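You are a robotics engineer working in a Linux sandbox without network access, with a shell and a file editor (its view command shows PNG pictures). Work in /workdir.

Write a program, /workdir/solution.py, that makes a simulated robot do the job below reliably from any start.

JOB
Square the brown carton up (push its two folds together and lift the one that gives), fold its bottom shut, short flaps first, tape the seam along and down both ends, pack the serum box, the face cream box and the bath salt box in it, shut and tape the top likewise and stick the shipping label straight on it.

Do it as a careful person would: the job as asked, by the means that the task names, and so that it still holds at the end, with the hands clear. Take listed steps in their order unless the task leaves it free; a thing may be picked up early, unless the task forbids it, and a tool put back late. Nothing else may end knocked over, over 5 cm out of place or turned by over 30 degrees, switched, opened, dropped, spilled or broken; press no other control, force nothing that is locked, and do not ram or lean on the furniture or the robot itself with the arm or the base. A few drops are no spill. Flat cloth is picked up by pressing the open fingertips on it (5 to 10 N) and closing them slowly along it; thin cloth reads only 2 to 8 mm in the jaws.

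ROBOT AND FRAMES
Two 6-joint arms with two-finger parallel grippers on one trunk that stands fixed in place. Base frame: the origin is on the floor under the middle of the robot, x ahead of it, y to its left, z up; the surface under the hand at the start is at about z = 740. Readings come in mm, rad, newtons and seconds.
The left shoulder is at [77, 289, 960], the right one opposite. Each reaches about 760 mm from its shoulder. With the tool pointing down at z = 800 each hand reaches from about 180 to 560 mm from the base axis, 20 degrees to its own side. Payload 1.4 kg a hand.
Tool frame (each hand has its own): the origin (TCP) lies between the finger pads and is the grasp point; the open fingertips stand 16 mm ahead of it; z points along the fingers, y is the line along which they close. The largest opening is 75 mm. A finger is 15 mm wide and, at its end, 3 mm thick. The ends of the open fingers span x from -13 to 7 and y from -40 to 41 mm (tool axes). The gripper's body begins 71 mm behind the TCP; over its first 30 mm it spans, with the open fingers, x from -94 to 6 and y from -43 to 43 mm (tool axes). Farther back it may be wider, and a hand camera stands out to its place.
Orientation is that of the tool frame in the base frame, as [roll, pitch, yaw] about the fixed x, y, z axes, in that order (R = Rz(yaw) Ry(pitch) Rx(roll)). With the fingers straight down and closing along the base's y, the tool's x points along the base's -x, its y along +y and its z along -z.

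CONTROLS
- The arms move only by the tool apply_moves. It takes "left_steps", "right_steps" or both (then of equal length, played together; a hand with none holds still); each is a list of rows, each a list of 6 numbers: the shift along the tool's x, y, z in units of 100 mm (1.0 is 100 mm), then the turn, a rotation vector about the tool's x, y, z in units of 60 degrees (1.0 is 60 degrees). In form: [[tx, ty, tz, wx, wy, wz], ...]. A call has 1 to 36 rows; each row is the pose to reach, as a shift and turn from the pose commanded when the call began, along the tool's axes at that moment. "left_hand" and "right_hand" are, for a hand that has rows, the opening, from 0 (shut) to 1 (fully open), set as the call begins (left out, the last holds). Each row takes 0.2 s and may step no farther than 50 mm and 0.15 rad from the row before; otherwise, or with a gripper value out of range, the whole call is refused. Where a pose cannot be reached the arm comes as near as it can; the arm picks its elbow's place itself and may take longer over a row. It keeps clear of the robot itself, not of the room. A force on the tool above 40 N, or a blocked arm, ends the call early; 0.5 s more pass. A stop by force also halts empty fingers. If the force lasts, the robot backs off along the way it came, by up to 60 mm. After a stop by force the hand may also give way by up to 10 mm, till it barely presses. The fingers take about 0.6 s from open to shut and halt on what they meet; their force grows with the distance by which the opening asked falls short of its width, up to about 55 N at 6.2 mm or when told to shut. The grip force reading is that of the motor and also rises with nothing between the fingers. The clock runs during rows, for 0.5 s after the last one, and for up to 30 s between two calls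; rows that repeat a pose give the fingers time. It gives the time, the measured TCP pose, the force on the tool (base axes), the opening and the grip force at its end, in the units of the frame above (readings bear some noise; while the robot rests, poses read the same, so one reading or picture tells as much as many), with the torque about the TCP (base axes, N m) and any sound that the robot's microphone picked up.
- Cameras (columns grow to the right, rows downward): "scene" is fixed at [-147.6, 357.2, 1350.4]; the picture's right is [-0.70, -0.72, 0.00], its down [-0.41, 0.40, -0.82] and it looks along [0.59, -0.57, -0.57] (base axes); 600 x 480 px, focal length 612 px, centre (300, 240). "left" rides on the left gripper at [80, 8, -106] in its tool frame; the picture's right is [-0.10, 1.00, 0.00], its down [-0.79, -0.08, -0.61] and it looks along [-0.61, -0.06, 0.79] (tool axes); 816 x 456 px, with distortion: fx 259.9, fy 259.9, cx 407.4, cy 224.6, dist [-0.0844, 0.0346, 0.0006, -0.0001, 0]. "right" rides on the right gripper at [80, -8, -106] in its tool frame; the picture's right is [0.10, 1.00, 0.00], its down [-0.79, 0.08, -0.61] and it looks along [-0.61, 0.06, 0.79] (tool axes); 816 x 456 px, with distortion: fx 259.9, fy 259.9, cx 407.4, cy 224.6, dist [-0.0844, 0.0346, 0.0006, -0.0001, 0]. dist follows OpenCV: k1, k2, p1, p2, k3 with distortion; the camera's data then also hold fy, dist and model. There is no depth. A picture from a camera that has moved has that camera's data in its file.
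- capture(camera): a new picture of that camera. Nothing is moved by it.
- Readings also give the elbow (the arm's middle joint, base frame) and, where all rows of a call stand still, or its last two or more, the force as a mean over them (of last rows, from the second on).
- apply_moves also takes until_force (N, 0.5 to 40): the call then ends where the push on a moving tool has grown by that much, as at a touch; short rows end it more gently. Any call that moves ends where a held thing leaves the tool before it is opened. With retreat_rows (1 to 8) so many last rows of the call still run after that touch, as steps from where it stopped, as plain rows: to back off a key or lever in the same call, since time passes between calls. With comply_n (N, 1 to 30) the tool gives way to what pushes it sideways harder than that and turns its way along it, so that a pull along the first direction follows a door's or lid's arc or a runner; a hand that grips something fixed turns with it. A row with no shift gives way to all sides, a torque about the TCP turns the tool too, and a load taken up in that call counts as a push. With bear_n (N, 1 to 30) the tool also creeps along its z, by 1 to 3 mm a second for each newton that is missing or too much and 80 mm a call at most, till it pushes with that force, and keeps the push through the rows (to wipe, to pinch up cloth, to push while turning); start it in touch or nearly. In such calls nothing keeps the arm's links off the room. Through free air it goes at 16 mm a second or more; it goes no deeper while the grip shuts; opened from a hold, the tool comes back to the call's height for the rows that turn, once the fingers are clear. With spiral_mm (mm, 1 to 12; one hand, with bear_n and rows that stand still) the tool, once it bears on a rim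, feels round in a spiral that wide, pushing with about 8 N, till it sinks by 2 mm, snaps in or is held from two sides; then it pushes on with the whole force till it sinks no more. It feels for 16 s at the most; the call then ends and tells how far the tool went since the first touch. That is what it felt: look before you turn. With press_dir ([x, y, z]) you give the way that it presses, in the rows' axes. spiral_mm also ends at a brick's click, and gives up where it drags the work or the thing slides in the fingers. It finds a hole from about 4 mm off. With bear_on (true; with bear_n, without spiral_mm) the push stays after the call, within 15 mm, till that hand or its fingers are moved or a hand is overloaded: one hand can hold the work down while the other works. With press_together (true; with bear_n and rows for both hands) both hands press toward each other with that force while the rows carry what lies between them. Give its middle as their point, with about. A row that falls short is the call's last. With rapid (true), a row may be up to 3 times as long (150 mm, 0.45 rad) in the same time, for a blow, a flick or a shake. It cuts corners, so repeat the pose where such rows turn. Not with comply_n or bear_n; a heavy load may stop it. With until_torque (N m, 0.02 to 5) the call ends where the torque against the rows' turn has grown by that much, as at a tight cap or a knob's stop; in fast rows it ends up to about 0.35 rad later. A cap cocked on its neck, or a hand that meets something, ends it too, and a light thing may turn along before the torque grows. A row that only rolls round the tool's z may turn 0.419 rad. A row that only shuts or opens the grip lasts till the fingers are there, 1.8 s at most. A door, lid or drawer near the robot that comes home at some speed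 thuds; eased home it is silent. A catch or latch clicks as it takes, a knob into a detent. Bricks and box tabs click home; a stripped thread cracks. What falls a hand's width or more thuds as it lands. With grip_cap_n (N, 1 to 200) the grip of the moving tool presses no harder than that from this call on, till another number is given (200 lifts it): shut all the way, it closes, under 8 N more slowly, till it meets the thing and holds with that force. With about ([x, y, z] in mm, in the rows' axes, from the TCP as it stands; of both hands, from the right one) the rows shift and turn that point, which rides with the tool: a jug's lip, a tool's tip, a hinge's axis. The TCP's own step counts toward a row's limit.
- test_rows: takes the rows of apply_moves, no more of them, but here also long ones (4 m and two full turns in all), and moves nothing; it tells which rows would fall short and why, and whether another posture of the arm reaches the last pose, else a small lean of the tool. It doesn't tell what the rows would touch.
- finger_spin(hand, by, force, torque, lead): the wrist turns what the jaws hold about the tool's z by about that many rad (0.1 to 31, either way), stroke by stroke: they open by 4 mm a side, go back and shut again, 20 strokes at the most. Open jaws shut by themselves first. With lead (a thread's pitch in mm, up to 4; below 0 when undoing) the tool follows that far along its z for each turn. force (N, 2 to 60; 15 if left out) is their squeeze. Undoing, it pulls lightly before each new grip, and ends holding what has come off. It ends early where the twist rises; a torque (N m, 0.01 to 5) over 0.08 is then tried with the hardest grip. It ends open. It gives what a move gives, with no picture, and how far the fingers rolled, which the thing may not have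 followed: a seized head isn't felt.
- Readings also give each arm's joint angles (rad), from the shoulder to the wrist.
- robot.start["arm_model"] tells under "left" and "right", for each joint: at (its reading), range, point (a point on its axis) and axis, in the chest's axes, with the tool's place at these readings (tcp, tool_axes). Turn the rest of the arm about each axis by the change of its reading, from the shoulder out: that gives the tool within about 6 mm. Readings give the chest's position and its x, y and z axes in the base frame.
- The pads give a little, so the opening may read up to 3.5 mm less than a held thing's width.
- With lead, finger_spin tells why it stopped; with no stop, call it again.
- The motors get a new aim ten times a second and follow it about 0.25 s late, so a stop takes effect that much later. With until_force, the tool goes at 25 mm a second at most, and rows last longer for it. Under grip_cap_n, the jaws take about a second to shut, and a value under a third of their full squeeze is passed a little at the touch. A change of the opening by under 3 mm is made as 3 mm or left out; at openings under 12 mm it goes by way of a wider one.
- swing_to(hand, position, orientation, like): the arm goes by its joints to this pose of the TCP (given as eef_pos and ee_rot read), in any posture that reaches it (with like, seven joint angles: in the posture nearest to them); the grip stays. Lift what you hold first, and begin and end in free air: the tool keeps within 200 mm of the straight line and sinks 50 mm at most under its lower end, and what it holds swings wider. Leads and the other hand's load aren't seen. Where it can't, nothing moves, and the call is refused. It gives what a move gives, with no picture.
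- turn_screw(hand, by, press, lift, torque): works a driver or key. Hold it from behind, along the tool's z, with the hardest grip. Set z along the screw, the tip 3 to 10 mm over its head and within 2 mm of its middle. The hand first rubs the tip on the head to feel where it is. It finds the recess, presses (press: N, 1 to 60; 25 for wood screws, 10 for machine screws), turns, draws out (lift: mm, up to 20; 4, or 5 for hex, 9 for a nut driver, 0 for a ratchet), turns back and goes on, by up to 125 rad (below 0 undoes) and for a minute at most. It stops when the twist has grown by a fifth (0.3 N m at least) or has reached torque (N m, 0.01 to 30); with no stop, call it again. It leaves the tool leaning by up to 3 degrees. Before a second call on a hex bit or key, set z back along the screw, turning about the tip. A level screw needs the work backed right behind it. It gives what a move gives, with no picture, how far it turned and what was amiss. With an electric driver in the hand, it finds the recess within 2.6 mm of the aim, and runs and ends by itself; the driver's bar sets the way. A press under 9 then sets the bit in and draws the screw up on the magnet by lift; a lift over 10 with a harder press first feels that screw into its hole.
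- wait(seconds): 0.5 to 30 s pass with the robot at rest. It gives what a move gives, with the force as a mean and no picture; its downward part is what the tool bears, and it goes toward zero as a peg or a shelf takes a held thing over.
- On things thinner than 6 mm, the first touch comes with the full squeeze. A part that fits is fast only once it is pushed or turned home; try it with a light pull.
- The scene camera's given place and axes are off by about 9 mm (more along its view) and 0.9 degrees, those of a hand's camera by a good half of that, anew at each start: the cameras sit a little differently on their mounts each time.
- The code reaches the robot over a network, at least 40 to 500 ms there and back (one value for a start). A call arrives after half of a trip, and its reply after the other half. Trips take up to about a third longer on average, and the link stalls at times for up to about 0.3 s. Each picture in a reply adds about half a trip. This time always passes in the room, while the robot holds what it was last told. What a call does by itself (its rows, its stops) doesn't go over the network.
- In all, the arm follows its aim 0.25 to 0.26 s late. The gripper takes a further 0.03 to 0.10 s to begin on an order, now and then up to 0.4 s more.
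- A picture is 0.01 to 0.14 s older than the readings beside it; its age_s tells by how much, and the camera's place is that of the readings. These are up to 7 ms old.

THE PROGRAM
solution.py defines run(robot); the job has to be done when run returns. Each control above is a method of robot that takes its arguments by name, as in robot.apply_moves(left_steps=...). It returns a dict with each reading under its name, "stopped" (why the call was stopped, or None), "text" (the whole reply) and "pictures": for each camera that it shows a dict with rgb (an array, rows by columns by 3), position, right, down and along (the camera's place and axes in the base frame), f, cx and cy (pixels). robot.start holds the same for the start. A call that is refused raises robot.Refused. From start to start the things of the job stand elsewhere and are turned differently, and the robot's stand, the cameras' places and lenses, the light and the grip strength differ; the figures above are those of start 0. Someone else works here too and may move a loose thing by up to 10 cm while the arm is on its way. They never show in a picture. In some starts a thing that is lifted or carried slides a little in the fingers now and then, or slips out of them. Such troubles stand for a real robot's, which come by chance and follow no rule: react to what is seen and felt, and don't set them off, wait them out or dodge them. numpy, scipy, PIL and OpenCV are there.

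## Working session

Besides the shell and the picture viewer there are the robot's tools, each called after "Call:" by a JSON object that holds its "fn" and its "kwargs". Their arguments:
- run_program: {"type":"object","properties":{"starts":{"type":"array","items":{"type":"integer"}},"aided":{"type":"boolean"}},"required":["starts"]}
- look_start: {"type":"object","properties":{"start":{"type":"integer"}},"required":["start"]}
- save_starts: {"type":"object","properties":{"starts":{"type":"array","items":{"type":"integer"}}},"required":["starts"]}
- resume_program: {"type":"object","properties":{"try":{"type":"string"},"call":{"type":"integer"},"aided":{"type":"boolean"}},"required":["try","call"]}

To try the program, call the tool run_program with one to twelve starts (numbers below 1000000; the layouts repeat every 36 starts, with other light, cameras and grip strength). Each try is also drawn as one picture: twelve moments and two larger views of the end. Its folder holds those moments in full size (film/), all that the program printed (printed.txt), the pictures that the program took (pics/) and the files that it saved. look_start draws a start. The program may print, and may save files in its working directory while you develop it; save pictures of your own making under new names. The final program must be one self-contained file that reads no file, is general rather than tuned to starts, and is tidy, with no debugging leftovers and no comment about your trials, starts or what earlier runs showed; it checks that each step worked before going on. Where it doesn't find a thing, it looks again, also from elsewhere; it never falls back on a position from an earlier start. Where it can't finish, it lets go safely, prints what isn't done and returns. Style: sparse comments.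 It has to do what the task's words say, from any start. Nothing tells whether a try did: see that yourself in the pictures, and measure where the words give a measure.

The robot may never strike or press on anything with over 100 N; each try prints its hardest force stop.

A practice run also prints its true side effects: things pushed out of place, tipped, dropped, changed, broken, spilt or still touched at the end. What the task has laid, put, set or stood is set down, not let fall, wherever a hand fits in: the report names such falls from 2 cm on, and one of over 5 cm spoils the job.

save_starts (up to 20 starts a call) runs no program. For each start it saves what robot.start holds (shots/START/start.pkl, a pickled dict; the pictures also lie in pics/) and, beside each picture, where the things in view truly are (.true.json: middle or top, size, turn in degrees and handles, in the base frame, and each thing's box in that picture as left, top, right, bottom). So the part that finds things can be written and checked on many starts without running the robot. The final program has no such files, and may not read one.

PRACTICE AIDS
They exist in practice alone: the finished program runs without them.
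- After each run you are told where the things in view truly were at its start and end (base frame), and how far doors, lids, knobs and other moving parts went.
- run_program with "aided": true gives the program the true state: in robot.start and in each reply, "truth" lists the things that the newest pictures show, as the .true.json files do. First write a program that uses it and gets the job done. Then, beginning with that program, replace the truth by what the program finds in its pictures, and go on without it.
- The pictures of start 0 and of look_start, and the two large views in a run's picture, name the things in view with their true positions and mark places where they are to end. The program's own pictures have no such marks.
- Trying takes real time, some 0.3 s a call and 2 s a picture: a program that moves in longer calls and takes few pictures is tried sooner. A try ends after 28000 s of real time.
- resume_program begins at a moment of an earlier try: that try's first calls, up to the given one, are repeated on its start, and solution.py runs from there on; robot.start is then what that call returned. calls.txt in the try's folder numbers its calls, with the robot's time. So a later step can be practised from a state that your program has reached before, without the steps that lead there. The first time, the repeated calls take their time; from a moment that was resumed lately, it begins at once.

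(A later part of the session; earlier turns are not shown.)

```bash
cd /workdir; cat lib/d_tape.py
```

```text
from c_flaps import *


# ---------------------------------------------------------------- the tape gun

ROLLER = np.array([141.5, -50.5, 29.0])
GUN_BALLS = np.array([[141.5, -50.5, 29, 24], [118, -26, 29, 26], [-45, -17, 29, 21], [-90, -17, 29, 21], [-138, -17, 29, 21]] +
                     [[*(26 * heading(a) + [36.5, 9, 29]), 32] for a in range(0, 360, 72)])
# The roller's way in legs of (along the carton, height over the rim, pitch of the handle, push along, push down).
TAPE_RUN = dict(near=[(160, -70, 85, 0, 0)],
                start=[(131, -69, 85, 0, 0), (125.5, -68, 85, -4, 0), (125.5, -66, 85, -5, -0.5)],
                up=[(125.5, -40, 85, -5, -1)],
                over=[(125.5, -20, 85, -5, -1), (125.5, -15, 85, -4, -1), (125.5, -9, 85, -1.5, -1), (125, 7, 85, -1, -1), (118, 19, 85, -0.4, -0.5),
                      (106, 19, 85, 0, 0)],
                onto=[(106, 15, 85, 0, 1), (105, 14, 85, 0, 4.5), (90, 14, 85, -0.5, 5.5), (72, 14, 86, -0.5, 6.5), (45, 15, 88, -0.5, 8)],
                back=[(45, 22, 86, 0, 0), (55, 38, 85, 0, 0), (165, 38, 85, 0, 0)],
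                along=[(5, 15, 78, 0, 8), (-30, 15, 68, 0, 8), (-65, 15, 54, 0, 8), (-100, 15, 42, 0, 7), (-110, 15, 40, 0, 5), (-120, 15, 39, -1, 2.5),
                       (-133, 13, 38, -1, 0), (-134, -10, 37, 0, 0)],
                end=[(-125, -11, 37, 0.5, 0), (-125.5, -12, 37, 3, 0.5), (-125.5, -15, 37, 5, 0.5), (-125.5, -40, 37, 5, 0.5)],
                down=[(-125.5, -78, 37, 5, 0.5)],
                cut=[(-125.5, -79, 45, 5, 0.5), (-125.5, -73, 53, 4, 0), (-140, -62, 55, 0, 0), (-165, -45, 55, 0, 0), (-170, 25, 60, 0, 0)])


def gun_grasp(flipped=1, along=-55.0, tilt=25.0, lean=0.0):
    return pose(np.multiply.outer(along, X) + [0, -17, 22], rot(X, lean) @ rot(Y, -tilt) @ frame(-Z, -X) @ rot(Z, 180 * flipped))


def moved_balls(T, balls):
    points = T[..., None, :3, 3] + spun(T[..., None, :, :], balls[:, :3])
    return np.concatenate([points, np.broadcast_to(balls[:, 3:], points.shape[:-1] + (1,))], -1)


TAPING = gun_grasp()
HOLDING, BACKING, STRADDLE = 12.5, 2.5, 42
CARRYING = grid_of((0, 1), (-55, -80), (0, 15, 30), (0, -12, -24))


class Taper(Folder):
    def carry_ways(self, places):
        """Ways to grasp the gun where it lies and to let it go at each of the places."""
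        up, down = placed(self.places["gun"]) @ gun_grasp(*CARRYING.T), placed(places)[:, None] @ gun_grasp(*CARRYING.T[:3])
        T = np.stack(np.broadcast_arrays(up, down), 2).reshape(-1, 2, 4, 4)
        w = Ways(self.right, np.concatenate([T, T @ pose([0, 0, -70])], 1), 46, len(T))
        w.bonus = -0.5 * np.abs(dot(w.T[:, 0, :3, 2], heading(self.places["gun"][2])) - 0.2) + 0.04 * CARRYING[w.index % len(CARRYING), 3]
        return w.clear("room", self.things("gun", "flat carton"), 20)

    def parking(self):
        """A place for the gun, away from the work, where the hand can take it the way that it tapes."""
        now = self.places["gun"]
        P = grid_of(np.arange(max(self.edge + 75, 330), 540, 30), np.arange(min(now[1] - 80, -620), -520, 30), range(0, 80, 10))
        T = placed(P) @ TAPING
        w = Ways(self.right, np.stack([T, T @ pose([0, 0, -70])], 1), 46, len(P)).clear("room", self.things("gun", "flat carton"), 20)
        balls = moved_balls(placed(P), GUN_BALLS)
        margin = np.min([w.by_group(len(P), 1), self.carry_ways(P).by_group(len(P), len(CARRYING)), clearance(balls, self.things("gun")) / 20], 0)
        best = np.argmax(np.minimum(margin, 1.1) - 0.002 * np.maximum((balls[..., 1] + balls[..., 3]).max(1), -640) + 0.05 * np.minimum(margin, 2))
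        trace('parking', P[best], margin[best])  #D
        return P[best]

    def return_gun(self):
        """Puts the gun back where it lay, or as near to there as the hand reaches."""
        steps = grid_of((0, -14, -26), (0, 14, 26), (0, -9, -18, 9))
        steps = steps[np.linalg.norm(steps[:, :2], axis=1) < 32]
        margin = self.carry_ways(self.gun_home + steps).by_group(len(steps), len(CARRYING))
        self.move_gun(self.gun_home + steps[np.argmax(np.minimum(margin, 0.8) - np.linalg.norm(steps, axis=1) / 100)])

    def take_gun(self, *style):
        grasp, at = gun_grasp(*style[:3]), lambda: placed(self.places["gun"]) @ gun_grasp(*style)
        self.approach("gun", lambda: self.reach("right", at() @ pose([0, 0, -70]), 46), ["right"], 18)
        T, D = at(), inv(grasp)
        self.go(mm=20, right=[T @ pose([0, 0, -45]), T])
        width = self.grip("right", 200, 3)
        self.show('gun gripped')  #D
        if not 15 < width < 28:
            raise Failed("the gun is not in the hand")
        self.grasp, self.gun_place = grasp, self.places.pop("gun")
        self.right.hold(moved_balls(D, GUN_BALLS), 4.2, put(D, [10, 0, 25]), put(D, ROLLER))
        self.right.width = 24.0
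        self.go(mm=25, right=shifted(T, 80 * Z))

    def put_gun(self, place):
        T = placed(place) @ self.grasp
        self.travel(self.around(), right=shifted(T, 70 * Z))
        self.go(mm=14, hold=1, right=[shifted(T, 12 * Z), (T, -2 * Z)])
        self.right.release()
        self.places["gun"] = place
        self.go(rows=2, right=T)
        self.go(grips=dict(right=46), hold=2)
        self.go(right=T @ pose([0, 0, -70]))

    def drop_check(self):
        """After a mishap with the gun: lays it down, or finds it if it has left the hand."""
        if len(self.right.held) and self.right.opening > 15:
            return self.put_gun(self.gun_place)
        if len(self.right.held):
            gun = self.right.at @ inv(self.grasp)
            self.places["gun"] = np.r_[gun[:2, 3], bearing(gun[:3, 0])]
            self.right.release()
            self.withdraw()
        self.locate("gun")

    def move_gun(self, place):
        def act():
            w = self.carry_ways(place[None])
            w.best()
            self.take_gun(*CARRYING[w.index[0]])
            self.put_gun(place)

        def review():
            if len(self.right.held) or not self.glimpse("gun", "right"):
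                self.drop_check()

        there = lambda p: np.linalg.norm(p[:2] - place[:2]) < 18 and abs(wrap(p[2] - place[2])) < 7
        self.persist(act, review, lambda: there(self.places["gun"]))

    def off_the_run(self, w, key, push, run):
        """Scores the left hand's ways by their push and their distance from the gun and from the right arm."""
        T, forces = (np.array(part) for part in zip(*run))
        w.pressing(push, [key])
        told = self.left.told(w.T[:, key], self.left.bearable(w.T[:, key], push))
        w.margins["arm"] = (np.min([ball_gap(told, one) for one in self.right.told(T, forces)], 0) - 36) / 18
        balls = w.balls[:, key].copy()
        balls[:, -3:, 3] += [20, 40, 40]
        w.margins["gun"] = (np.min([ball_gap(balls, one) for one in moved_balls(T @ inv(TAPING), GUN_BALLS)], 0) - 5) / 22
        return w.clear("room", self.room(), 25)

    def hold_ways(self, c, run):
        """Where the left hand can press both long flaps down, a finger on each."""
        flip, lean, side, twist, back = grid_of((1, -1), (20, 30, 36, 42, 44), (-6, 0, 6), (-12, 0, 12), (0, 7, 14 if c.rim == ON_FLAPS else 22)).T
        R = rot(Z, twist) @ rot(-c.v, lean) @ rot(c.u, side) @ frame(-Z, flip[:, None] * c.u)
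        w = Ways(self.left, pose(c.point(-68, 0) + np.array([70, 20, 4])[:, None] * Z - (R @ TIP + back[:, None] * c.u)[:, None], R[:, None]), STRADDLE)
        w.bonus -= (0.04 * np.abs(side) + 0.02 * np.abs(twist) + 0.015 * lean + 0.1 * np.maximum(lean - 42, 0) + 0.012 * back)[w.index]
        w.margins["reach"] += 0.4
        return self.off_the_run(w, 2, BACKING * c.u - HOLDING * Z, run["start"] + run["up"] + run["over"] + run["onto"])

    def beside_ways(self, c, run):
        """Where the left hand can press on the far flap while the gun passes."""
        spots = [c.point(u, v, 3)[None] for u in (-45, -15, 15) for v in (47, 52, 58)]
        w = Ways(self.left, np.concatenate([fingertip_paths(p, Z[None], facing=0.45) for p in spots]), 0.0, 2000)
        tips = w.T[:, 0, :3, 3] + spun(w.T[:, 0], TIP) - c.point(0, 0)
        w.bonus += -0.5 * w.T[:, 0, 2, 2] - 0.003 * np.abs(tips @ c.u) - 0.025 * tips @ c.v
        return self.off_the_run(w.slope([c.flap("B", 90)], [0]), 0, -HOLDING * Z, run["onto"][-1:] + run["along"] + run["down"] + run["cut"])

    def tape_margin(self, c):
        run = self.tape_run(c)
        reach = self.right.solve(np.array([T for leg in run.values() for T, _ in leg]))[1].min()
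        return min(reach / 0.4, self.hold_ways(c, run).margin(), self.beside_ways(c, run).margin() - 0.25)

    def tape_run(self, c):
        def key(u, up, pitch, along, down):
            R = frame(-c.v, np.cos(np.radians(pitch)) * c.u - np.sin(np.radians(pitch)) * Z)
            return pose(c.point(u, 0, up - 1) - R @ ROLLER, R) @ TAPING, along * c.u - down * Z

        return {name: [key(*k) for k in leg] for name, leg in TAPE_RUN.items()}

    def bear_down(self, T, force, **grips):
        """The left hand presses, less hard if its wrist gives too far, while the right one stays as it is."""
        push, right = self.left.bearable(T, force), (self.right.goal, self.right.push)
        for share in (1.0, 0.88, 0.75):
            try:
                return self.go(rows=3, grips=grips, left=(T, share * push), right=right)
            except Stopped as why:
                if "blocked" not in str(why):
                    raise
        raise Failed("the hand cannot press on the flaps")

    def hold_shut(self, hold):
        """The left hand presses both long flaps down, and looks where that has left the carton and its fingers."""
        c = self.carton
        seen = self.approach_carton(lambda: self.travel(self.around(), dict(left=75), left=hold[0]), ["left"])
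        aside = 0.5 * (seen.point(-68, 0) - c.point(-68, 0)) @ c.v
        self.carton = Sealed(c.state, c.rim)
        for _ in range(3):
            above, halfway, down = (shifted(T, aside * c.v) for T in hold)
            if type(c) is Sealed:
                self.go(mm=14, grips=dict(left=STRADDLE), left=[above, down])
            else:
                self.go(mm=10, grips=dict(left=75), left=[above, above, blend(above, halfway, 0.6), (halfway, -7 * Z)])
            self.show('halfway')  #D
            self.bear_down(down, BACKING * c.u - HOLDING * Z, left=STRADDLE)
            self.show('held')  #D
            if self.left.at[2, 3] > down[2, 3] + 12:
                raise Failed("the flaps do not go down")
            views, shut = self.look("left"), self.carton
            fits = [fit(views, shut.model, np.r_[shut.point(0, v)[:2], shut.yaw], np.array([8, 8, 1.5]), (), (10, 7, 5, 3.5), shut.faint) for v in (0, -14, 14)]
            p, share, count = max(fits, key=lambda f: f[1])
            self.held_seen(views, seen, p, share, count)  #D
            if share > 0.45 and count > 10:
                self.carton = Sealed(p, c.rim)
            off = (put(self.left.at, TIP) - self.carton.point(0, 0)) @ self.carton.v
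            trace('straddle', off)  #D
            if abs(off) < STRADDLE / 2 - 5 or type(c) is Sealed:
                return
            trace('AGAIN hold')  #D
            at = self.left.at
            self.go(mm=14, left=[at, shifted(at, 66 * Z)])
            aside = (self.carton.point(-68, 0) - c.point(-68, 0)) @ c.v - 0.25 * off
        raise Failed("the fingers slide off a flap")

    def start_strip(self, run):
        """Rolls up the first wall and onto the seam. Gives where the wall was met, and whether the strip is in one piece."""
        u = self.carton.u
        self.roll(run["near"])
        taken, behind = self.roll(run["start"])
        aside = behind @ u * u
        if abs(aside @ u) > 22:
            raise Failed("the carton is not where the roller meets it")
        taken += self.roll(run["up"], aside)[0]
        # The strip breaks if the roller comes down far from the edge, and the roller slips back if it comes down on it.
        (heard, behind), lead = self.roll(run["over"], aside), np.zeros(3)
        for _ in range(4):
            late = (behind + lead) @ u
            if late < 2.5:
                break
            lead += 5 * (late > 12) * Z - min(late, 12) * u
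            behind = self.roll(run["over"][-1:], aside + lead)[1]
        more, behind = self.roll(run["onto"], aside + lead @ u * u)
        if behind @ u > 45:
            raise Failed("the roller does not get over the edge")
        if "rip" not in more:
            raise Failed("the tape does not take")
        return aside, "rip" in taken + heard and "snap" not in heard + more

    def lay_tape(self):
        """While the left hand holds the flaps shut, the gun rolls up one end wall, along the seam and down the other."""
        c, self.whole = self.carton, False
        run = self.tape_run(c)
        hold, (press,) = self.hold_ways(c, run).best(), self.beside_ways(c, run).best()
        self.hold_shut(hold)
        c, press = self.carton, placed(self.carton.state) @ inv(placed(c.state)) @ press
        run, down = self.tape_run(c), self.left.goal
        self.travel(self.around(), right=run["near"][0][0])
        for _ in range(3):
            aside, whole = self.start_strip(run)
            if whole:
                break
            trace('AGAIN strip')  #D
            self.roll(run["back"], aside)
        else:
            raise Failed("the strip breaks at the edge")
        self.go(mm=14, left=[down, shifted(down, 30 * Z)])
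        self.go(grips=dict(left=0), left=shifted(press, 30 * Z))
        self.go(mm=10, left=press)
        self.bear_down(press, -HOLDING * Z)
        self.show('beside')  #D
        along, behind = self.roll(run["along"], aside)
        aside -= behind * Z
        end, behind = self.roll(run["end"], aside + 4 * c.v)
        aside += behind @ c.u * c.u
        self.whole = "rip" in end + self.roll(run["down"], aside)[0] and "snap" not in along + end
        self.roll(run["cut"], aside)
        self.go(left=[press, shifted(press, 35 * Z)])

    def roll(self, leg, aside=0.0):
        """Runs a leg of the roller's way. Gives what was heard, and how far the roller ends from its aim."""
        self.heard = ""
        self.go(mm=10, right=[(shifted(T, aside), force) for T, force in leg])
        self.roller(self.heard)  #D
        return self.heard, put(self.right.at, self.right.lever) - put(self.right.goal, self.right.lever)

    def check_tape(self):
        """Looks whether the flaps are shut, and how far the tape runs."""
        rim, creased = self.carton.rim, dict(L=90, R=90, F=48, B=48)
        views = self.track(Carton(self.carton.state, rim, **creased), rise=50, swings=(0, 100))
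        self.carton = follow(views, Sealed(self.carton.state, rim), 15, 4)[0]
        seam, *ends = self.carton.tape_shares(views)
        self.tape_seen(views, seam, ends)  #D
        self.covered = seam > 0.85 and ends[0] > 0.6 and not ends[1] < 0.25
        self.taped = self.whole and not (seam < 0.75 or ends[0] < 0.6 or ends[1] < 0.25)
        if not seam > 0.15:
            self.carton = follow(views, Carton(self.carton.state, rim, **creased), 15, 4)[0]

    def tape(self):
        def act():
            if not len(self.right.held):
                if not self.folded("FB", 72):
                    self.centre(self.tape_margin)
                T = placed(self.places["gun"]) @ TAPING
                if self.right.solve(np.array([T, T @ pose([0, 0, -70])]))[1].min() < 0.08:
                    self.move_gun(self.parking())
                self.take_gun()
            self.lay_tape()
            self.put_gun(self.gun_place)

        def review():
            if len(self.right.held) or not self.glimpse("gun", "right"):
                self.back_off()
                self.drop_check()
            self.check_tape()

        self.taped = self.whole = self.covered = False
        self.persist(act, review, lambda: self.taped, 5, lambda: self.covered)

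    def back_off(self):
        """Takes the gun off the carton, or else straight up."""
        if len(self.right.held) and self.right.opening > 15:
            at = self.right.at
            off = put(at, self.right.lever) - self.carton.point(0, 0, -150) if self.carton else 999 * Z
            with contextlib.suppress(Stopped):
                self.go(mm=12, right=[at, shifted(at, 45 * unit(off) if np.linalg.norm(off[:2]) < 190 else 20 * Z)])
```

```bash
cd /workdir; cat lib/b_motion.py
```

```text
from a_geom import *
def trace(*a):  #D
    f = lambda w, i=0: w.arm.hand[0] + ':' + ','.join(f'{k[:4]}{m[i]:.1f}' for k, m in w.margins.items())  #D
    print('   ', *[f(x) if isinstance(x, Ways) else f(*x) if isinstance(x, tuple) and isinstance(x[0], Ways) else np.round(x, 1).tolist() if isinstance(x, (np.ndarray, float, np.floating)) else x for x in a], flush=True)  #D


# ---------------------------------------------------------------- moving

STIFFNESS = np.array([80.0, 80, 80, 10, 10, 10])
STICTION = np.array([.005, .012, .011, .010, .008, .007])
NO_FORCE = np.zeros(3)


class Failed(Exception):
    pass


class Stopped(Failed):
    pass


class Moved(Failed):
    pass


class Arm:
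    """One arm: its calibration, what it was told, and what it holds."""

    def __init__(self, hand):
        self.hand = hand
        self.base, self.offset, self.mount = np.eye(4), np.zeros(6), nominal_mount(hand)
        self.q = self.read = self.command = self.aim = None
        self.opening = self.width = 75.0
        self.push, self.play, self.gripping = NO_FORCE, np.zeros(6), False
        self.wood = np.zeros(3, np.float32)
        self.release()

    def hold(self, balls, weight=0.0, centre=NO_FORCE, lever=NO_FORCE):
        self.held, self.weight, self.centre, self.lever = balls, weight, centre, lever

    def release(self):
        self.hold(np.zeros((0, 4)))

    def tool(self, q):
        return self.base @ fk(self.hand, q + self.offset)

    @property
    def at(self):
        return self.tool(self.q)

    @property
    def goal(self):
        return self.tool(self.aim)

    def solve(self, T):
        """Joint readings for a true tool pose, and their least distance to a limit."""
        q, spare = ik(self.hand, inv(self.base) @ T)
        q = q - self.offset
        return q, np.minimum(np.minimum(q - Q_LO, Q_HI - q).min(-1), 1.5 * spare)

    def balls(self, q, opening=None):
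        return arm_balls(self.hand, q + self.offset, np.r_[hand_balls(self.width if opening is None else opening), self.held], self.base)

    def reckoned(self, q, opening):
        """The spheres without the calibration; by these the robot judges whether the arm would meet itself."""
        return arm_balls(self.hand, q, np.r_[hand_balls(opening), self.held])

    def lag(self, q, force):
        """How far the soft joints give under a force of the tool and the weight that it carries."""
        points, axes, T = links(self.hand, q)
        levers = lambda p: np.cross(axes, ((T[..., :3, 3] + spun(T, p))[..., None, :] - points) / 1000)
        return (dot(levers(self.lever), force[..., None, :]) + self.weight * levers(self.centre)[..., 2]) / STIFFNESS

    def bearable(self, T, force):
        """The force, lessened so that the wrist does not give far enough to count as blocked."""
        q = self.solve(T)[0]
        turn = apart(fk(self.hand, q), fk(self.hand, q + self.lag(q, force)))[1]
        return force * (0.27 / np.maximum(turn, 0.27))[..., None]

    def told(self, T, force):
        """The reckoned spheres round the bare arm when it is commanded to press."""
        q = self.solve(T)[0]
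        return arm_balls(self.hand, np.clip(q + self.lag(q, force), Q_LO, Q_HI), hand_balls(26.0))

    def order(self, q, force):
        self.play = np.clip(self.play + 1.5 * (q - self.aim), -STICTION, STICTION)
        self.aim, self.push = q, force
        return fk(self.hand, np.clip(q + self.play + self.lag(q, force), Q_LO + .01, Q_HI - .01))

    def exerted(self):  #D
        idle = self.lag(self.q, NO_FORCE)  #D
        J = np.array([self.lag(self.q, e) - idle for e in np.eye(3)]).T  #D
        return np.linalg.lstsq(J, ik(self.hand, self.command)[0] - self.q - self.play - idle, rcond=None)[0]  #D


class Ways:
    """Candidate tool paths (candidates x keys) of one arm, scored by their worst margin; 1 is ample."""

    def __init__(self, arm, T, opening=0.0, count=600):
        q, room = arm.solve(T)
        keep = np.argsort(-room.min(1))[:max(int((room.min(1) > 0.08).sum()), 10)]
        self.arm, self.T, self.index, self.count, self.opening = arm, T[keep], keep, count, opening
        self.balls = arm.balls(q[keep], opening)
        self.margins = {"reach": room[keep].min(1) / 0.25, "trunk": trunk_gap(arm.reckoned(q[keep], opening)).min(1) / 12}
        self.bonus = -0.12 * np.abs(q[keep, 0] - arm.aim).max(-1)

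    def clear(self, name, boxes, mm, keys=slice(None), first=0):
        self.margins[name] = clearance(self.balls[:, keys, first:], boxes).min(1) / mm
        return self.prune()

    def slope(self, touched, keys, give=0.0):
        """The fingers have to stand off what their tips touch."""
        far = np.minimum(np.linalg.norm(hand_balls(0)[4:, :3] - TIP, axis=1), 70)
        gaps = [box_gap(self.balls[:, k, 4:4 + len(far)], *b) / far for k, b in zip(keys, touched)]
        self.margins["slope"] = (np.min(gaps, (0, 2)) + give) / 0.25
        return self.prune()

    def pressing(self, force, keys=slice(None)):
        """The arm has to be able to press with this force."""
        force = self.arm.bearable(self.T[:, keys], force)
        self.margins["trunk"] = np.minimum(self.margins["trunk"], trunk_gap(self.arm.told(self.T[:, keys], force)).min(1) / 10)
        strength = np.linalg.norm(force, axis=-1).min(1)
        self.bonus += 0.25 * (strength - strength.max())
        return self.prune()

    def score(self):
        M = np.array(list(self.margins.values()))
        return np.minimum(M.min(0), 1.3) + 0.2 * np.minimum(M, 2).mean(0) + self.bonus

    def prune(self, count=None):
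        keep = np.argsort(-self.score())[:count or self.count]
        self.T, self.balls, self.index, self.bonus = self.T[keep], self.balls[keep], self.index[keep], self.bonus[keep]
        self.margins = {k: m[keep] for k, m in self.margins.items()}
        return self

    def margin(self, i=0):
        return np.min([m[i] for m in self.margins.values()], 0)

    def by_group(self, groups, size):
        """The best margin in each group of size candidates."""
        best = np.full(groups, -9.0)
        np.maximum.at(best, self.index // size, self.margin(slice(None)))
        return best

    def best(self):
        trace('way', self.arm.hand, self)  #D
        if self.margin() < 0:
            raise Failed("the hand cannot get there")
        return list(self.T[0])


def best_pair(a, b, keys=(-1,)):
    """The best two ways of the two arms that keep apart."""
    ia, ib = (np.unique(np.geomspace(1, len(w.T), 36).astype(int) - 1) for w in (a, b))
    joints = lambda w, i: w.arm.solve(w.T[i][:, [min(k, w.T.shape[1] - 1) for k in keys]])[0]
    A, B = (w.arm.reckoned(joints(w, i), w.opening)[:, :, ::2] for w, i in ((a, ia), (b, ib)))
    gap = np.array([ball_gap(one, B).min(1) for one in A])
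    sa, sb = a.score()[ia][:, None], b.score()[ib][None]
    i, j = np.unravel_index(np.argmax(np.minimum(np.minimum(sa, sb), (gap - 28) / 22) + 0.3 * (sa + sb)), gap.shape)
    trace('pair', round(float(gap[i, j])), (a, ia[i]), (b, ib[j]))  #D
    if min(a.margin(ia[i]), b.margin(ib[j]), gap[i, j] - 15) < 0:
        raise Failed("the hands cannot get there")
    return a.T[ia[i]], b.T[ib[j]]


POINTING = orientations(-Z, 96)


def fingertip_paths(points, normals, turns=None, facing=0.15):
    """Poses of shut fingers whose tips touch a surface at the points, in all orientations that face it."""
    R = POINTING[:, None] if turns is None else (turns[:, None] @ POINTING[None, :, None]).reshape(-1, len(points), 3, 3)
    R = np.broadcast_to(R, (len(R), len(points), 3, 3))
    R = R[(dot(R[..., 2], normals) < -facing).all(1)]
    return touching(points, normals, R)


def touching(points, normals, R):
    tips = TIP_CORNERS @ np.swapaxes(R, -1, -2)
    middle = tips.mean(-2)
    sunk = dot(tips, normals[..., None, :]).min(-1) - dot(middle, normals)
    return pose(points - middle - sunk[..., None] * normals, R)


def touch_ways(arm, paths, touched, boxes, facing=0.6):
    """Ways of the shut fingertips along any of the paths, on the level tops of the touched boxes."""
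    w = Ways(arm, np.concatenate([fingertip_paths(p, np.tile(Z, (len(p), 1)), facing=facing) for p in paths]))
    w.bonus -= 0.8 * w.T[:, 0, 2, 2]
    return w.clear("room", boxes, 20).slope(touched, range(len(touched)), 0.1)


def resting_pose(hand):
    return pose([300, 380 * SIDE[hand], 980], frame([0.2, 0, -1], -X))


class Mover:
    def __init__(self, robot):
        self.robot, self.heard, self.berth = robot, "", 35.0
        self.arms = {h: Arm(h) for h in HANDS}
        self.left, self.right = self.arms["left"], self.arms["right"]
        self.rng = np.random.default_rng(0)
        self.note(robot.start)
        for arm in self.arms.values():
            arm.command, arm.aim = arm.read, arm.q

    def note(self, reply):
        for h, arm in self.arms.items():
            if h + "_eef_pos" in reply:
                arm.read = pose(reply[h + "_eef_pos"], Rotation.from_euler("xyz", reply[h + "_ee_rot"]).as_matrix())
                arm.q, arm.opening = np.delete(reply[h + "_joint angles"], 2), reply[h + "_opening"]
        return reply

    def call(self, name, **args):
        return self.note(getattr(self.robot, name)(**args))

    def play(self, paths, grips=None, hold=0, **options):
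        """Runs lists of (joint readings, force) as rows."""
        grips = grips or {}
        paths = {h: paths.get(h) or [(self.arms[h].aim, self.arms[h].push)] for h in {*paths, *grips}}
        if not paths:
            return
        count = max(map(len, paths.values())) + hold
        keys = {h: [self.arms[h].order(*p[min(i, len(p) - 1)]) for i in range(count)] for h, p in paths.items()}
        for h, width in grips.items():
            self.arms[h].width, self.arms[h].gripping = width, False
            options[h + "_hand"] = width / 75.0
        rows, resumes = self.rows(keys), 4
        while rows:
            steps = {}
            for h, p in rows.items():
                D = inv(self.arms[h].command) @ np.array(p[:36])
                steps[h + "_steps"] = np.c_[D[:, :3, 3] / 100, rotvec(D[:, :3, :3]) / (np.pi / 3)].tolist()
                self.arms[h].command = p[:36][-1]
            reply = self.call("apply_moves", **steps, **options)
            self.heard += "".join(line for line in reply["text"].splitlines() if line.startswith("heard"))
            if not reply["stopped"] and "out of reach" not in reply["text"]:
                rows = {h: p[36:] for h, p in rows.items() if p[36:]}
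                continue
            # A stop resets the commands of both arms. A hand that only touched a thing may also be said to have lost it.
            lost = re.search(r"row (\d+) \((\w+) hand\): the held thing", reply["stopped"] or "")
            if not (lost and resumes) or self.arms[lost[2]].gripping:
                self.berth += 12 * ("other arm" in reply["text"])
                self.settle()
                raise Stopped(reply["stopped"] or "a pose is out of reach")
            left = {h: p[min(int(lost[1]), len(p)) - 1:] for h, p in rows.items()}
            keys = {h: left.get(h) or [arm.command] * len(next(iter(left.values()))) for h, arm in self.arms.items()}
            self.resync()
            rows, resumes = self.rows({h: [blend(self.arms[h].command, p[0], 0.5)] + p for h, p in keys.items()}), resumes - 1

    def rows(self, keys):
        """The commands that lead through the keys in steps that are allowed."""
        limit = np.array([49.0, 0.148])
        legs = {h: list(zip([self.arms[h].command] + p, p)) for h, p in keys.items()}
        parts = np.max([[np.max(apart(*leg) / limit) for leg in p] for p in legs.values()], 0).astype(int) + 1
        return {h: [blend(*leg, (j + 1) / n) for leg, n in zip(p, parts) for j in range(n)] for h, p in legs.items()}

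    def resync(self):
        """Sets the arms' commands to where they stand."""
        for arm in self.arms.values():
            arm.command = arm.read
            with contextlib.suppress(self.robot.Refused):
                self.call("swing_to", hand=arm.hand, position=arm.read[:3, 3].tolist(), like=np.insert(arm.q, 2, 0.0).tolist(),
                          orientation=Rotation.from_matrix(arm.read[:3, :3]).as_euler("xyz").tolist())

    def settle(self):
        self.resync()
        for arm in self.arms.values():
            arm.aim, arm.push, arm.play = arm.q, NO_FORCE, np.zeros(6)

    def grip(self, hand, force, hold, **goal):
        self.go(grips={hand: 0}, hold=hold, options=dict(grip_cap_n=force), **goal)
        self.arms[hand].gripping = True
        return self.arms[hand].opening

    def ungrip(self, hand, opening, hold, **goal):
        self.go(grips={hand: opening}, hold=hold, options=dict(grip_cap_n=200), **goal)

    def go(self, mm=35.0, rad=0.12, rows=1, grips=None, hold=0, options=None, **goals):
        """Straight moves, in step for both hands, through lists of poses or of (pose, force)."""
        legs = {}
        for h, G in goals.items():
            G = [g if isinstance(g, tuple) else (g, NO_FORCE) for g in (G if isinstance(G, list) else [G])]
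            legs[h] = [(self.arms[h].goal, self.arms[h].push)] + G
        paths = {h: [] for h in legs}
        for i in range(max(map(len, legs.values()), default=1) - 1):
            moving = {h: L[i:i + 2] for h, L in legs.items() if i + 1 < len(L)}
            n = max([rows] + [int(np.ceil(np.max(apart(a[0], b[0]) / np.array([mm, rad])))) for a, b in moving.values()])
            for h, ((A, f), (B, g)) in moving.items():
                for s in np.arange(1, n + 1) / n:
                    paths[h].append((self.arms[h].solve(blend(A, B, s))[0], f + (g - f) * s))
        self.play(paths, grips, hold, **(options or {}))

    def curve(self, arm, goal, boxes, other, opening, margin=25.0):
        """A joint-space curve to goal that keeps off the boxes and the other arm, and how badly it fails to."""
        s = np.linspace(0, 1, 25)[:, None]
        line, bows = arm.aim + s * (goal - arm.aim), np.c_[3 * s * (1 - s) ** 2, 3 * s * s * (1 - s)]

        def gaps(Q):
            B, own = arm.balls(Q, opening), arm.reckoned(Q, opening)
            gap = np.minimum(clearance(B, boxes), trunk_gap(own) + 10)
            return B, gap if other is None else np.minimum(gap, ball_gap(own, other) - self.berth)

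        ends, end_gaps = gaps(line[[0, -1]])

        def cost(bend):
            Q = np.clip(line + bows @ bend, np.minimum(Q_LO + .05, line), np.maximum(Q_HI - .05, line))
            Q[..., 2] = np.maximum(Q[..., 2], np.minimum(0.55, line[:, 2]))
            B, gap = gaps(Q)
            away = [np.linalg.norm(B[..., ::6, :3] - e[::6, :3], axis=-1).min(-1) for e in ends]
            need = np.minimum(margin, np.minimum(end_gaps[0] + 0.15 * away[0], end_gaps[1] + 0.15 * away[1]) - 2)
            T = fk(arm.hand, Q)
            mm, rad = apart(T[..., 1:, :, :], T[..., :-1, :, :])
            short = np.maximum(need - gap, 0)
            return np.maximum(mm / 45, rad / 0.14).sum(-1) + short.sum(-1) + 2 * short.max(-1), short.max(-1), Q

        best = [c[0] for c in cost(np.zeros((1, 2, 6)))]
        for attempt in range(4):
            if best[1] < 4 + 2 * attempt:
                break
            mean, spread = np.zeros((2, 6)), np.full((2, 6), 0.3 + 0.15 * attempt)
            for _ in range(7):
                bend = mean + spread * self.rng.standard_normal((40, 2, 6))
                bend[0] = mean
                total, short, Q = cost(bend)
                elite = np.argsort(total)[:6]
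                mean, spread = bend[elite].mean(0), 0.5 * spread + 0.4 * bend[elite].std(0)
                if total[elite[0]] < best[0]:
                    best = [total[elite[0]], short[elite[0]], Q[elite[0]]]
        return best[2], best[1]

    def travel(self, boxes, grips=None, **goals):
        """Free moves round the obstacles, of both hands at once where they can pass each other."""
        grips = grips or {}
        wide = {h: max(arm.width, grips.get(h, 0)) for h, arm in self.arms.items()}
        goal = {h: self.arms[h].solve(T)[0] for h, T in goals.items()}
        shape = lambda h, q: self.arms[h].reckoned(q, wide[h])
        if len(goal) == 2:
            plan = {h: self.curve(self.arms[h], goal[h], boxes, None, wide[h]) for h in HANDS}
            gap = ball_gap(*(shape(h, plan[h][0]) for h in HANDS))
            if gap.min() < min(self.berth + 23, gap[0] - 2, gap[-1] - 2):
                first = max(HANDS, key=lambda h: ball_gap(shape(h, plan[h][0]), shape(OTHER[h], self.arms[OTHER[h]].aim)).min())
                for h in (first, OTHER[first]):
                    self.travel(boxes, {k: v for k, v in grips.items() if k == h}, **{h: goals[h]})
                return
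        else:
            plan = {h: self.curve(self.arms[h], goal[h], boxes, shape(OTHER[h], self.arms[OTHER[h]].aim), wide[h]) for h in goal}
        if max(short for _, short in plan.values()) > 18:
            raise Failed("no free way for the arm")
        steps = [apart(T[1:], T[:-1]) for T in (fk(h, Q) for h, (Q, _) in plan.items())]
        time = np.r_[0, np.cumsum(np.max([np.maximum(mm / 45, rad / 0.135) for mm, rad in steps], 0) + 1e-6)]
        when = np.linspace(0, time[-1], int(time[-1]) + 2)[1:]
        paths = {h: [(q, NO_FORCE) for q in np.array([np.interp(when, time, c) for c in Q.T]).T] for h, (Q, _) in plan.items()}
        # Fingers that may still be round something shut only when they are away.
        late = {h: g for h, g in grips.items() if g < self.arms[h].width and clearance(self.arms[h].balls(self.arms[h].q)[:4], boxes) < 8}
        self.play(paths, {h: g for h, g in grips.items() if h not in late})
        self.play({}, late, 2)
```

```bash
cd /workdir; cat lib/b5_look.py lib/c_flaps.py
```

```text
from b4_carton import *


# ---------------------------------------------------------------- looking

SIGHTLINES = orientations(-Z, 60, 10)
GAZES = frame([[0, -0.45, 1]] + [[s * x, y, 1] for x, y in ((0.4, -0.35), (0.75, -0.2), (0.9, 0.05)) for s in (-1, 1)], X)
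UNSEEN = [box([600, 0, TABLE], np.eye(3), [430, 1200, 100]), box([900, 0, 900], np.eye(3), [280, 1200, 200])]


def is_sure(name, share, count, score):
    return count > 8 and share > 0.38 and score > (0.22 if name == "flat carton" else 0.6)


def strayed(p, last, period=360):
    return np.linalg.norm(p[:2] - last[:2]) + 1.5 * abs(wrap(p[2] - last[2], period))


class Finder(Mover):
    def __init__(self, robot):
        super().__init__(robot)
        self.places, self.clutter, self.carton, self.edge = {}, [], None, 150.0

    def things(self, *but):
        return self.clutter + [outline(name, p) for name, p in self.places.items() if name not in but]

    def room(self, *but):
        return TOP + self.things(*but)

    def around(self, *but):
        return self.room(*but) + (self.carton.bulk() if self.carton else [])

    def reach(self, hand, T, opening=None):
        """One hand goes to T while the other makes way."""
        self.travel(self.around(), {} if opening is None else {hand: opening}, **{hand: T, OTHER[hand]: resting_pose(OTHER[hand])})

    def look(self, *hands):
        return [View(self.call("capture", camera=h)["pictures"][h], self.arms[h], self.arms[OTHER[h]]) for h in hands]

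    def survey(self):
        """Looks the table over with both hands, calibrates the arms on these pictures and finds the things."""
        views = [View(self.robot.start["pictures"][h], self.arms[h], self.arms[OTHER[h]]) for h in HANDS]
        for q in SURVEY:
            self.travel(UNSEEN, **{h: fk(h, q) for h in HANDS})
            views += self.look(*HANDS)
        calibration = Calibration(views)
        calibration.solve()
        calibration.apply()
        balance(views)
        found = {name: find(views, name, [450, -150, 0], (260, 560), 180) for name in SHAPES}
        cloud = calibration.apply(levelling(views, {name: f[0] for name, f in found.items() if name != "label" and f[1] > 0.25}))
        found = {name: find(views, name, f[0], 15, 5) for name, f in found.items()}
        self.places = {name: f[0] for name, f in found.items()}
        self.edge, side = table_edges(views)
        self.clutter = clutter(views, cloud, self.things(), self.edge) + [box([500, side - 100, 900], np.eye(3), [800, 100, 700])]
        self.surveyed(found, views)  #D
        for name, (_, *marks) in found.items():
            if not is_sure(name, *marks):
                self.locate(name)

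    def viewpoint(self, hand, points, other, rise, swing):
        """A pose from which the hand's camera sees the points past its shut fingers, from rise degrees up."""
        arm, middle = self.arms[hand], points.mean(0)
        lens = View(self.robot.start["pictures"][hand], arm, None, 0.0)
        far = 1.7 * np.linalg.norm(points - middle, axis=1).max() + 60
        cameras = np.concatenate([pose(middle - k * far * SIGHTLINES[:, :, 2], SIGHTLINES @ gaze.T) for k in (0.8, 1.0, 1.25) for gaze in GAZES])
        w = Ways(arm, (cameras @ inv(arm.mount))[:, None])
        T = cameras[w.index]
        seen = pick_pixels(cv2.erode(lens.free, np.ones((15, 15))), lens.pixels((points - T[:, None, :3, 3]) @ T[:, :3, :3])).mean(1)
        wanted = heading(bearing(root(hand) - middle) + swing) * np.cos(np.radians(rise)) + np.sin(np.radians(rise)) * Z
        side = T[:, :3, 3] - middle
        w.bonus += 4 * seen + 5 * unit(side) @ wanted - np.linalg.norm(side, axis=1) / far
        w.margins["reach"] = w.margins["reach"] + 0.4
        w.margins["other"] = (ball_gap(arm.reckoned(arm.solve(w.prune(1500).T[:, 0])[0], 0.0), other) - self.berth) / 45
        return w.clear("room", self.around(), 35).best()[0]

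    def sight(self, points, hands=HANDS, rise=62.0, swings=(0, 0)):
        """Pictures of the points from above, each hand's from a side that is swung round from its own."""
        goals = {h: resting_pose(h) for h in HANDS}
        try:
            for h in hands:
                other = self.arms[OTHER[h]]
                goals[h] = self.viewpoint(h, points, other.reckoned(other.solve(goals[other.hand])[0], 0.0), rise, swings[HANDS.index(h)])
            self.travel(self.around(), dict.fromkeys(hands, 0), **goals)
        except Failed as why:
            if isinstance(why, Stopped) or len(hands) == 1:
                raise
            return self.sight(points, ["left" if points[:, 1].mean() > -100 else "right"], rise, swings)
        return self.look(*hands)

    def spot(self, name, views, span, turn=180):
        """Whether the pictures show a thing near its last place; if so, its place is renewed."""
        p, *marks = find(views, name, self.places[name], span, turn, self.carton.bulk() if self.carton else ())
        p, marks = self.spotted(name, views, span, turn, p, marks)  #D
        if is_sure(name, *marks):
            self.places[name] = p
        return is_sure(name, *marks)

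    def glimpse(self, name, *hands):
        """Whether hands that are close to a thing see it in its place."""
        views, shape, last = self.look(*hands), SHAPES[name], self.places[name]
        fits = [] if name == "label" else [find(views, name, last, 50, 14, self.carton.bulk() if self.carton else ())]
        if name in ("label", *SIZES):
            fits.append(fit([v.filtered(shape.look) for v in views], shape.model, last, shape.spread, (), (10, 7, 5, 3.5)))
        p, share, *more = max(fits, key=lambda f: f[1])
        self.spotted(name, views, 50, 14, p, [share, *more, 1][:3], True)  #D
        there = strayed(p, last, shape.period) < (9 if name == "label" else 20) and share > (0.58 if name in ("label", *SIZES) else 0.4)
        if there and name in ("gun", *SIZES):
            self.places[name] = p
        return there

    def locate(self, name):
        y = self.places[name][1]
        hands = HANDS if -350 < y < 80 else ["left" if y > 0 else "right"]
        for span, rise, swing in ((130, 68, 0), (200, 75, 60), (400, 55, -40)):
            if self.spot(name, self.sight(corners(*outline(name, self.places[name]), span / 3), hands, rise, (swing, -swing)), span):
                return self.places[name]
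        raise Failed(f"the {name} is not to be seen")

    def approach(self, name, go, hands, slack=12.0):
        """Goes to a thing and makes sure that it still lies there."""
        last = self.places[name]
        go()
        if not self.glimpse(name, *hands):
            if strayed(self.locate(name), last, SHAPES[name].period) > slack:
                raise Moved(f"the {name} has moved")
            go()

    def likeliest(self, views, guesses, span, turn):
        fits = []
        for guess in guesses:
            fits.append(follow(views, guess, span, turn, self.things()))
            if fits[-1][1] > 0.47:
                break
        return self.tracked(views, span, turn, fits)  #D
        return max(fits, key=lambda f: f[1])

    def track(self, *others, rise=62, swings=(0, 0)):
        """Renews the carton's state; others are further ways in which it may have come to rest. Gives the pictures."""
        expected, views = self.carton, []
        guesses = [expected, *others, *expected.variants()]
        for span, turn, least, *side in ((110, 25, 0.43, rise, swings), (140, 45, 0.38, 70, (50, -50)), (200, 90, 0.28, 52, (-30, 30))):
            views += self.sight(corners(*guesses[0].bulk()[0], span / 5), HANDS, *side)
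            found, share, count = self.likeliest(views, guesses, span, turn)
            agrees = type(found) is type(expected) and strayed(found.state, expected.state) < 12 and np.abs(found.state - expected.state)[4:].max() < 12
            if share > (0.28 if agrees else least) and count > 40:
                self.carton = found
                return views
        raise Failed("the carton is not to be seen")

    def approach_carton(self, go, hands):
        """Goes to the carton and makes sure that it still stands there. Gives it as these hands see it."""
        c = self.carton
        go()
        views = self.look(*hands)
        p, share, count = fit(views, c.model, c.state, c.spread, self.things(), (12, 8, 5, 3.5), c.faint)
        self.confirmed(views, p, share, count)  #D
        if count > 12 and (share < 0.4 or count > 25 and strayed(p, c.state) > 11):
            self.track()
            if strayed(self.carton.state, c.state) > 9:
                raise Moved("the carton has moved")
            self.carton = c
            go()
        return c.at(p) if count > 25 and share > 0.4 and strayed(p, c.state) < 11 else c

    def withdraw(self):
        """Stops all pushing and takes the empty hands back from whatever they touch."""
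        free = [arm for arm in self.arms.values() if not len(arm.held)]
        with contextlib.suppress(Stopped):
            self.go(rows=3, **{h: arm.at for h, arm in self.arms.items()})
            self.go(hold=1, grips={arm.hand: min(arm.opening + 14, 75) for arm in free}, options=dict(grip_cap_n=200))
        goals = {arm.hand: shifted(arm.at @ pose([0, 0, -45]), 25 * Z) for arm in free}
        with contextlib.suppress(Stopped):
            self.go(mm=15, **{h: T for h, T in goals.items() if self.arms[h].solve(T)[1] > 0.02})

    def persist(self, act, review, done=None, tries=4, passable=None):
        """Repeats act, and after it review, until done (or until act runs through). After the last try, passable is enough."""
        while tries > 0:
            if done and done():
                return
            try:
                tries -= 1
                act()
                if not done:
                    return
            except Moved as why:
                trace('MOVED', str(why))  #D
                print(f"starting over: {why}")
                tries += 0.7
                continue
            except Failed as why:
                trace('RETRY', str(why))  #D
                print(f"breaking off: {why}")
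                self.withdraw()
            try:
                review()
            except Stopped as why:
                trace('AGAIN', str(why))  #D
                self.withdraw()
                review()
        if not (done and done() or passable and passable()):
            raise Failed("it did not work in several tries")
from b5_look import *


# ---------------------------------------------------------------- the flaps

FOLDER = dict(L="left", B="left", R="right", F="right")
LONG_ANGLES = np.array([20.0, 45, 65, 84])
SPREAD_ANGLES, SPREAD_PUSH = np.array([-14.0, -32, -32, -10]), np.array([3.0, 4, 4, 0])
CREASING_PUSH = 8.0
SHORT_ANGLES, SHORT_PUSH = np.array([0.0, 25, 50, 75, 100, 128]), np.array([0, 3.2, 3.5, 3.9, 4.2, 3.8, 3.5])


class Folder(Finder):
    @property
    def stand(self):
        return self.stands[self.carton.rim]

    def flap_ways(self, hand, name, place, bends=()):
        """Ways to pinch a flap, take the carton to a place by it and there bend it through some angles."""
        c, angles = self.carton, (self.carton.angle[name], *bends)
        goal = c.at(np.r_[place, min(c.shear, 0) if bends else c.shear, c.state[4:]])
        grid = grid_of(range(-75, 76, 25) if name in "FB" else (-25, 0, 25), (52,), range(-60, 61, 15), (1, -1))
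        if c.angle["L"] > 70:
            grid = np.r_[grid, grid_of((-101,), (56,), (-90, -70, -50), (1, -1))]
        T = [c.flap_grasp(name, angles[0], *grid.T)] + [goal.flap_grasp(name, a, *grid.T) for a in angles]
        off = [shifted(K @ pose([0, 0, -28]), 42 * state.flap_axes(name, a)[0]) for K, state, a in ((T[0], c, angles[0]), (T[-1], goal, angles[-1]))]
        w = Ways(self.arms[hand], np.stack([off[0], *T, off[1]], 1), 34)
        w.bonus -= 0.005 * (np.abs(grid[:, 0]) + np.abs(grid[:, 2]))[w.index]
        return w.clear("carton", c.parts(name), 12, [0, 1]).clear("flap", [c.flap(name)], 12, [1], PALM).clear("room", self.room(), 25)

    def pinch(self, hands):
        if not all([1 < self.grip(hand, 35, 3) < 8 for hand in hands]):
            raise Failed("the flap is not in the hand")

    def lead_flaps(self, paths):
        near = {h: paths[h][0] if h in paths else resting_pose(h) for h in HANDS}
        self.approach_carton(lambda: self.travel(self.around(), dict.fromkeys(paths, 36), **near), list(paths))
        self.go(mm=15, **{h: T[1] for h, T in paths.items()})
        self.pinch(paths)
        self.go(mm=10, rad=0.06, hold=1, **{h: [shifted(T[1], 4 * Z), shifted(T[2], 4 * Z), *T[2:-1]] for h, T in paths.items()})
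        self.show('led')  #D
        self.carton.state = np.r_[self.stand, self.carton.state[3:]]
        self.go(hold=2, grips=dict.fromkeys(paths, 30), options=dict(grip_cap_n=200))
        self.go(mm=22, **{h: T[-1] for h, T in paths.items()})

    def shift(self):
        """Slides the standing carton to its place by one of its long flaps."""
        w = max((self.flap_ways(h, k, self.stand) for h in HANDS for k in "FB"), key=lambda w: w.score()[0])
        self.lead_flaps({w.arm.hand: w.best()})

    def centre(self, margin=lambda c: 1.0, far=48):
        """Shifts the carton back to its stand if it has strayed far, or to where the arms have little margin."""
        def fine():
            off = strayed(self.carton.state, self.stand) + 1.5 * abs(self.carton.yaw - self.stand[2])
            return off < 14 or off < far and margin(self.carton) > 0.25

        self.persist(self.shift, self.track, fine, 3, lambda: margin(self.carton) > 0)

    def reach_flaps(self, grips, goals):
        goals = {FOLDER[k]: T for k, T in goals.items()}
        self.approach_carton(lambda: self.travel(self.around(), grips, **goals), HANDS)

    def spread_long(self):
        """Both hands bend the long flaps outward, so that the short ones pass between them."""
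        ways = lambda: [self.flap_ways(FOLDER[k], k, self.stand, (-17, -35, -35, -12)) for k in "BF"]
        self.centre(lambda c: min(w.margin() for w in ways()), 110)
        self.lead_flaps(dict(zip(HANDS, best_pair(*ways(), (0, 1, 2)))))
        self.carton.angle.update(F=-12.0, B=-12.0)
        self.carton.state = np.r_[self.stand, min(self.carton.shear, 5), self.carton.state[4:]]

    def finger_ways(self, c):
        """Ways for a finger of the left hand to come down inside its short flap and push it outward."""
        angles = np.r_[[np.clip(c.angle["L"], 0, 12) + 10] * 2, SPREAD_ANGLES]
        d, n = c.flap_axes("L", angles)
        T = fingertip_paths(c.hinge("L")[0] + 60 * d - 2 * n, -n, facing=-0.5 - angles[0] / 150)
        T[:, 0, :3, 3] += 36 * Z + 5 * c.u
        w = Ways(self.left, T)
        w.bonus -= w.T[:, 0, 2, 2]
        return w.slope([c.flap("L", angles[3])], [3], 0.2).clear("carton", c.parts("L"), 15).clear("room", self.room(), 25)

    def spread_short(self):
        """The right hand bends a short flap outward while the left pushes the other, so that a hand fits into the carton."""
        ways = lambda c: [self.finger_ways(c), self.flap_ways("right", "R", c.state[:3], tuple(SPREAD_ANGLES))]
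        self.centre(lambda c: min(w.margin() for w in ways(c)))
        c = self.carton
        L, R = best_pair(*ways(c), (0, 1, 2))
        self.reach_flaps(dict(left=0, right=36), dict(L=L[0], R=R[0]))
        self.go(mm=15, left=L[1], right=R[1])
        self.pinch(["right"])
        push = np.outer(SPREAD_PUSH, c.u)
        self.go(mm=10, rad=0.06, rows=2, left=list(zip(L[2:], -push)), right=list(zip(R[3:-1], push)))
        self.show('spread')  #D
        c.angle.update(L=-11.0, R=-11.0)
        self.ungrip("right", 30, 2)
        self.go(mm=22, left=L[0], right=R[-1])

    def short_ways(self, c):
        grid = grid_of((-12, 0, 12, 24, 36), (-8, 0, 8, 16), (-12, -6, 0, 6, 12), (-14, 0, 14), (-34, -24))
        first, final, pitch, twist, aside = grid.T
        ways = []
        for name in "LR":
            at, out, _ = c.hinge(name)
            d, n = c.flap_axes(name, np.r_[min(c.angle[name], 0), SHORT_ANGLES[1:]])
            lean = first[:, None] + (final - first)[:, None] * SHORT_ANGLES / SHORT_ANGLES[-1]
            R = rot(Z, twist)[:, None] @ rot(np.cross(Z, out), lean) @ rot(out, pitch)[:, None] @ frame(-Z, -c.across)
            outward = np.sign(R[0, 0, :, 1] @ out)
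            tips = np.tile(at + 55 * d + 3.5 * n, (len(grid), 1, 1))
            tips[:, -1] = at - 15 * out - 38 * Z - 29 * outward * R[:, -1, :, 1]
            w = Ways(self.arms[FOLDER[name]], pose(tips + aside[:, None, None] * c.across - R @ (TIP - 39 * outward * Y), R), 75)
            w.bonus -= 0.01 * (np.abs(twist) + np.abs(final) + 2 * np.maximum(-first, 0))[w.index]
            ways.append(w.clear("flaps", [c.flap(k, -12) for k in "FB"], 14).clear("room", self.room(), 25, [0, -1]))
        return ways

    def fold_short(self):
        """Each open hand bends a short flap in with its inner finger, then pinches it toward its wall."""
        c = self.carton
        paths = {k: np.insert(T, -1, blend(T[-2], T[-1], 0.6), 0) for k, T in zip("LR", best_pair(*self.short_ways(c), (-3, -2)))}
        normals = {k: c.flap_axes(k, np.r_[SHORT_ANGLES, SHORT_ANGLES[-1]])[1] for k in paths}
        keys = {FOLDER[k]: list(zip(T, -SHORT_PUSH[:, None] * normals[k])) for k, T in paths.items()}
        self.reach_flaps(dict.fromkeys(HANDS, 75), {k: shifted(T[0], 22 * normals[k][0]) for k, T in paths.items()})
        self.go(mm=12, **{h: k[:-1] for h, k in keys.items()})
        self.show('partly')  #D
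        c.angle.update(L=52.0, R=52.0)
        # In a skewed carton the flaps catch on the long walls.
        if max((arm.at - arm.goal)[2, 3] for arm in self.arms.values()) < 21:
            self.go(mm=12, **{h: [k[-1], (k[-1][0], -2 * Z)] for h, k in keys.items()})
            self.show('in')  #D
            self.go(grips=dict.fromkeys(HANDS, 17), hold=5, options=dict(grip_cap_n=200))
            self.show('pinched')  #D
            c.angle.update({k: 91.0 if self.arms[FOLDER[k]].opening < 28 else 72.0 for k in paths})
            with contextlib.suppress(Stopped):
                self.go(grips=dict.fromkeys(HANDS, 75), hold=2)
        self.go(**{FOLDER[k]: [T[-3], shifted(T[1], 40 * Z)] for k, T in paths.items()})

    def long_ways(self, c, name):
        """The left hand takes a long flap by its near end and rolls it in."""
        tilt, flip = grid_of((4, 8, 12, 16, 22, 30), (1, -1)).T
        angles = np.r_[c.angle[name], np.maximum(LONG_ANGLES, c.angle[name] + 2)]
        T = np.stack([c.flap_grasp(name, a, -103, 61, tilt - 90, flip) for a in angles], 1)
        w = Ways(self.left, np.concatenate([T[:, :1] @ pose([0, 0, -50]), T], 1), 4)
        w.margins["reach"] = w.margins["reach"] + 0.7
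        return w.clear("flap", [c.flap("F" if name == "B" else "B")], 20).clear("room", self.room(), 25).pressing(-CREASING_PUSH * Z, slice(2, None))

    def fold_long(self, name):
        """Creases a long flap; the hand bears down on it, so that the carton neither slides nor tips."""
        c = self.carton
        near, *T = self.long_ways(c, name).best()
        self.approach_carton(lambda: self.reach("left", near, 36), ["left"])
        self.go(mm=15, left=T[0])
        self.grip("left", 45, 3)
        self.show('flap held')  #D
        self.go(mm=12, rad=0.1, left=[(T[0], -6 * Z)] + [(K, self.left.bearable(K, -CREASING_PUSH * Z)) for K in T[1:]])
        self.call("wait", seconds=5)
        self.show('creased')  #D
        self.go(mm=12, left=[(T[-2], -5 * Z), (T[-3], -2 * Z)])
        c.angle[name] = 44.0
        self.ungrip("left", 24, 1, left=T[-3])
        self.go(mm=20, left=T[-3] @ pose([0, 0, -50]))

    def folded(self, names, least):
        return min(self.carton.angle[k] for k in names) > least

    def open_wide(self, names):
        act = self.spread_long if names == "BF" else self.spread_short
        self.persist(act, self.track, lambda: max(self.carton.angle[k] for k in names) < -3, 3,
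                     lambda: max(self.carton.angle[k] for k in names) < 4)

    def fold_flaps(self):
        def short():
            self.open_wide("BF")
            self.centre(lambda c: min(w.margin() for w in self.short_ways(c)))
            self.fold_short()

        def long(name):
            self.centre(lambda c: self.long_ways(c, name).margin())
            self.fold_long(name)

        self.persist(short, self.track, lambda: self.folded("LR", 80))
        for name in "BF":
            self.persist(lambda: long(name), self.track, lambda: self.folded(name, 40), 3, lambda: self.folded(name, 33))
```

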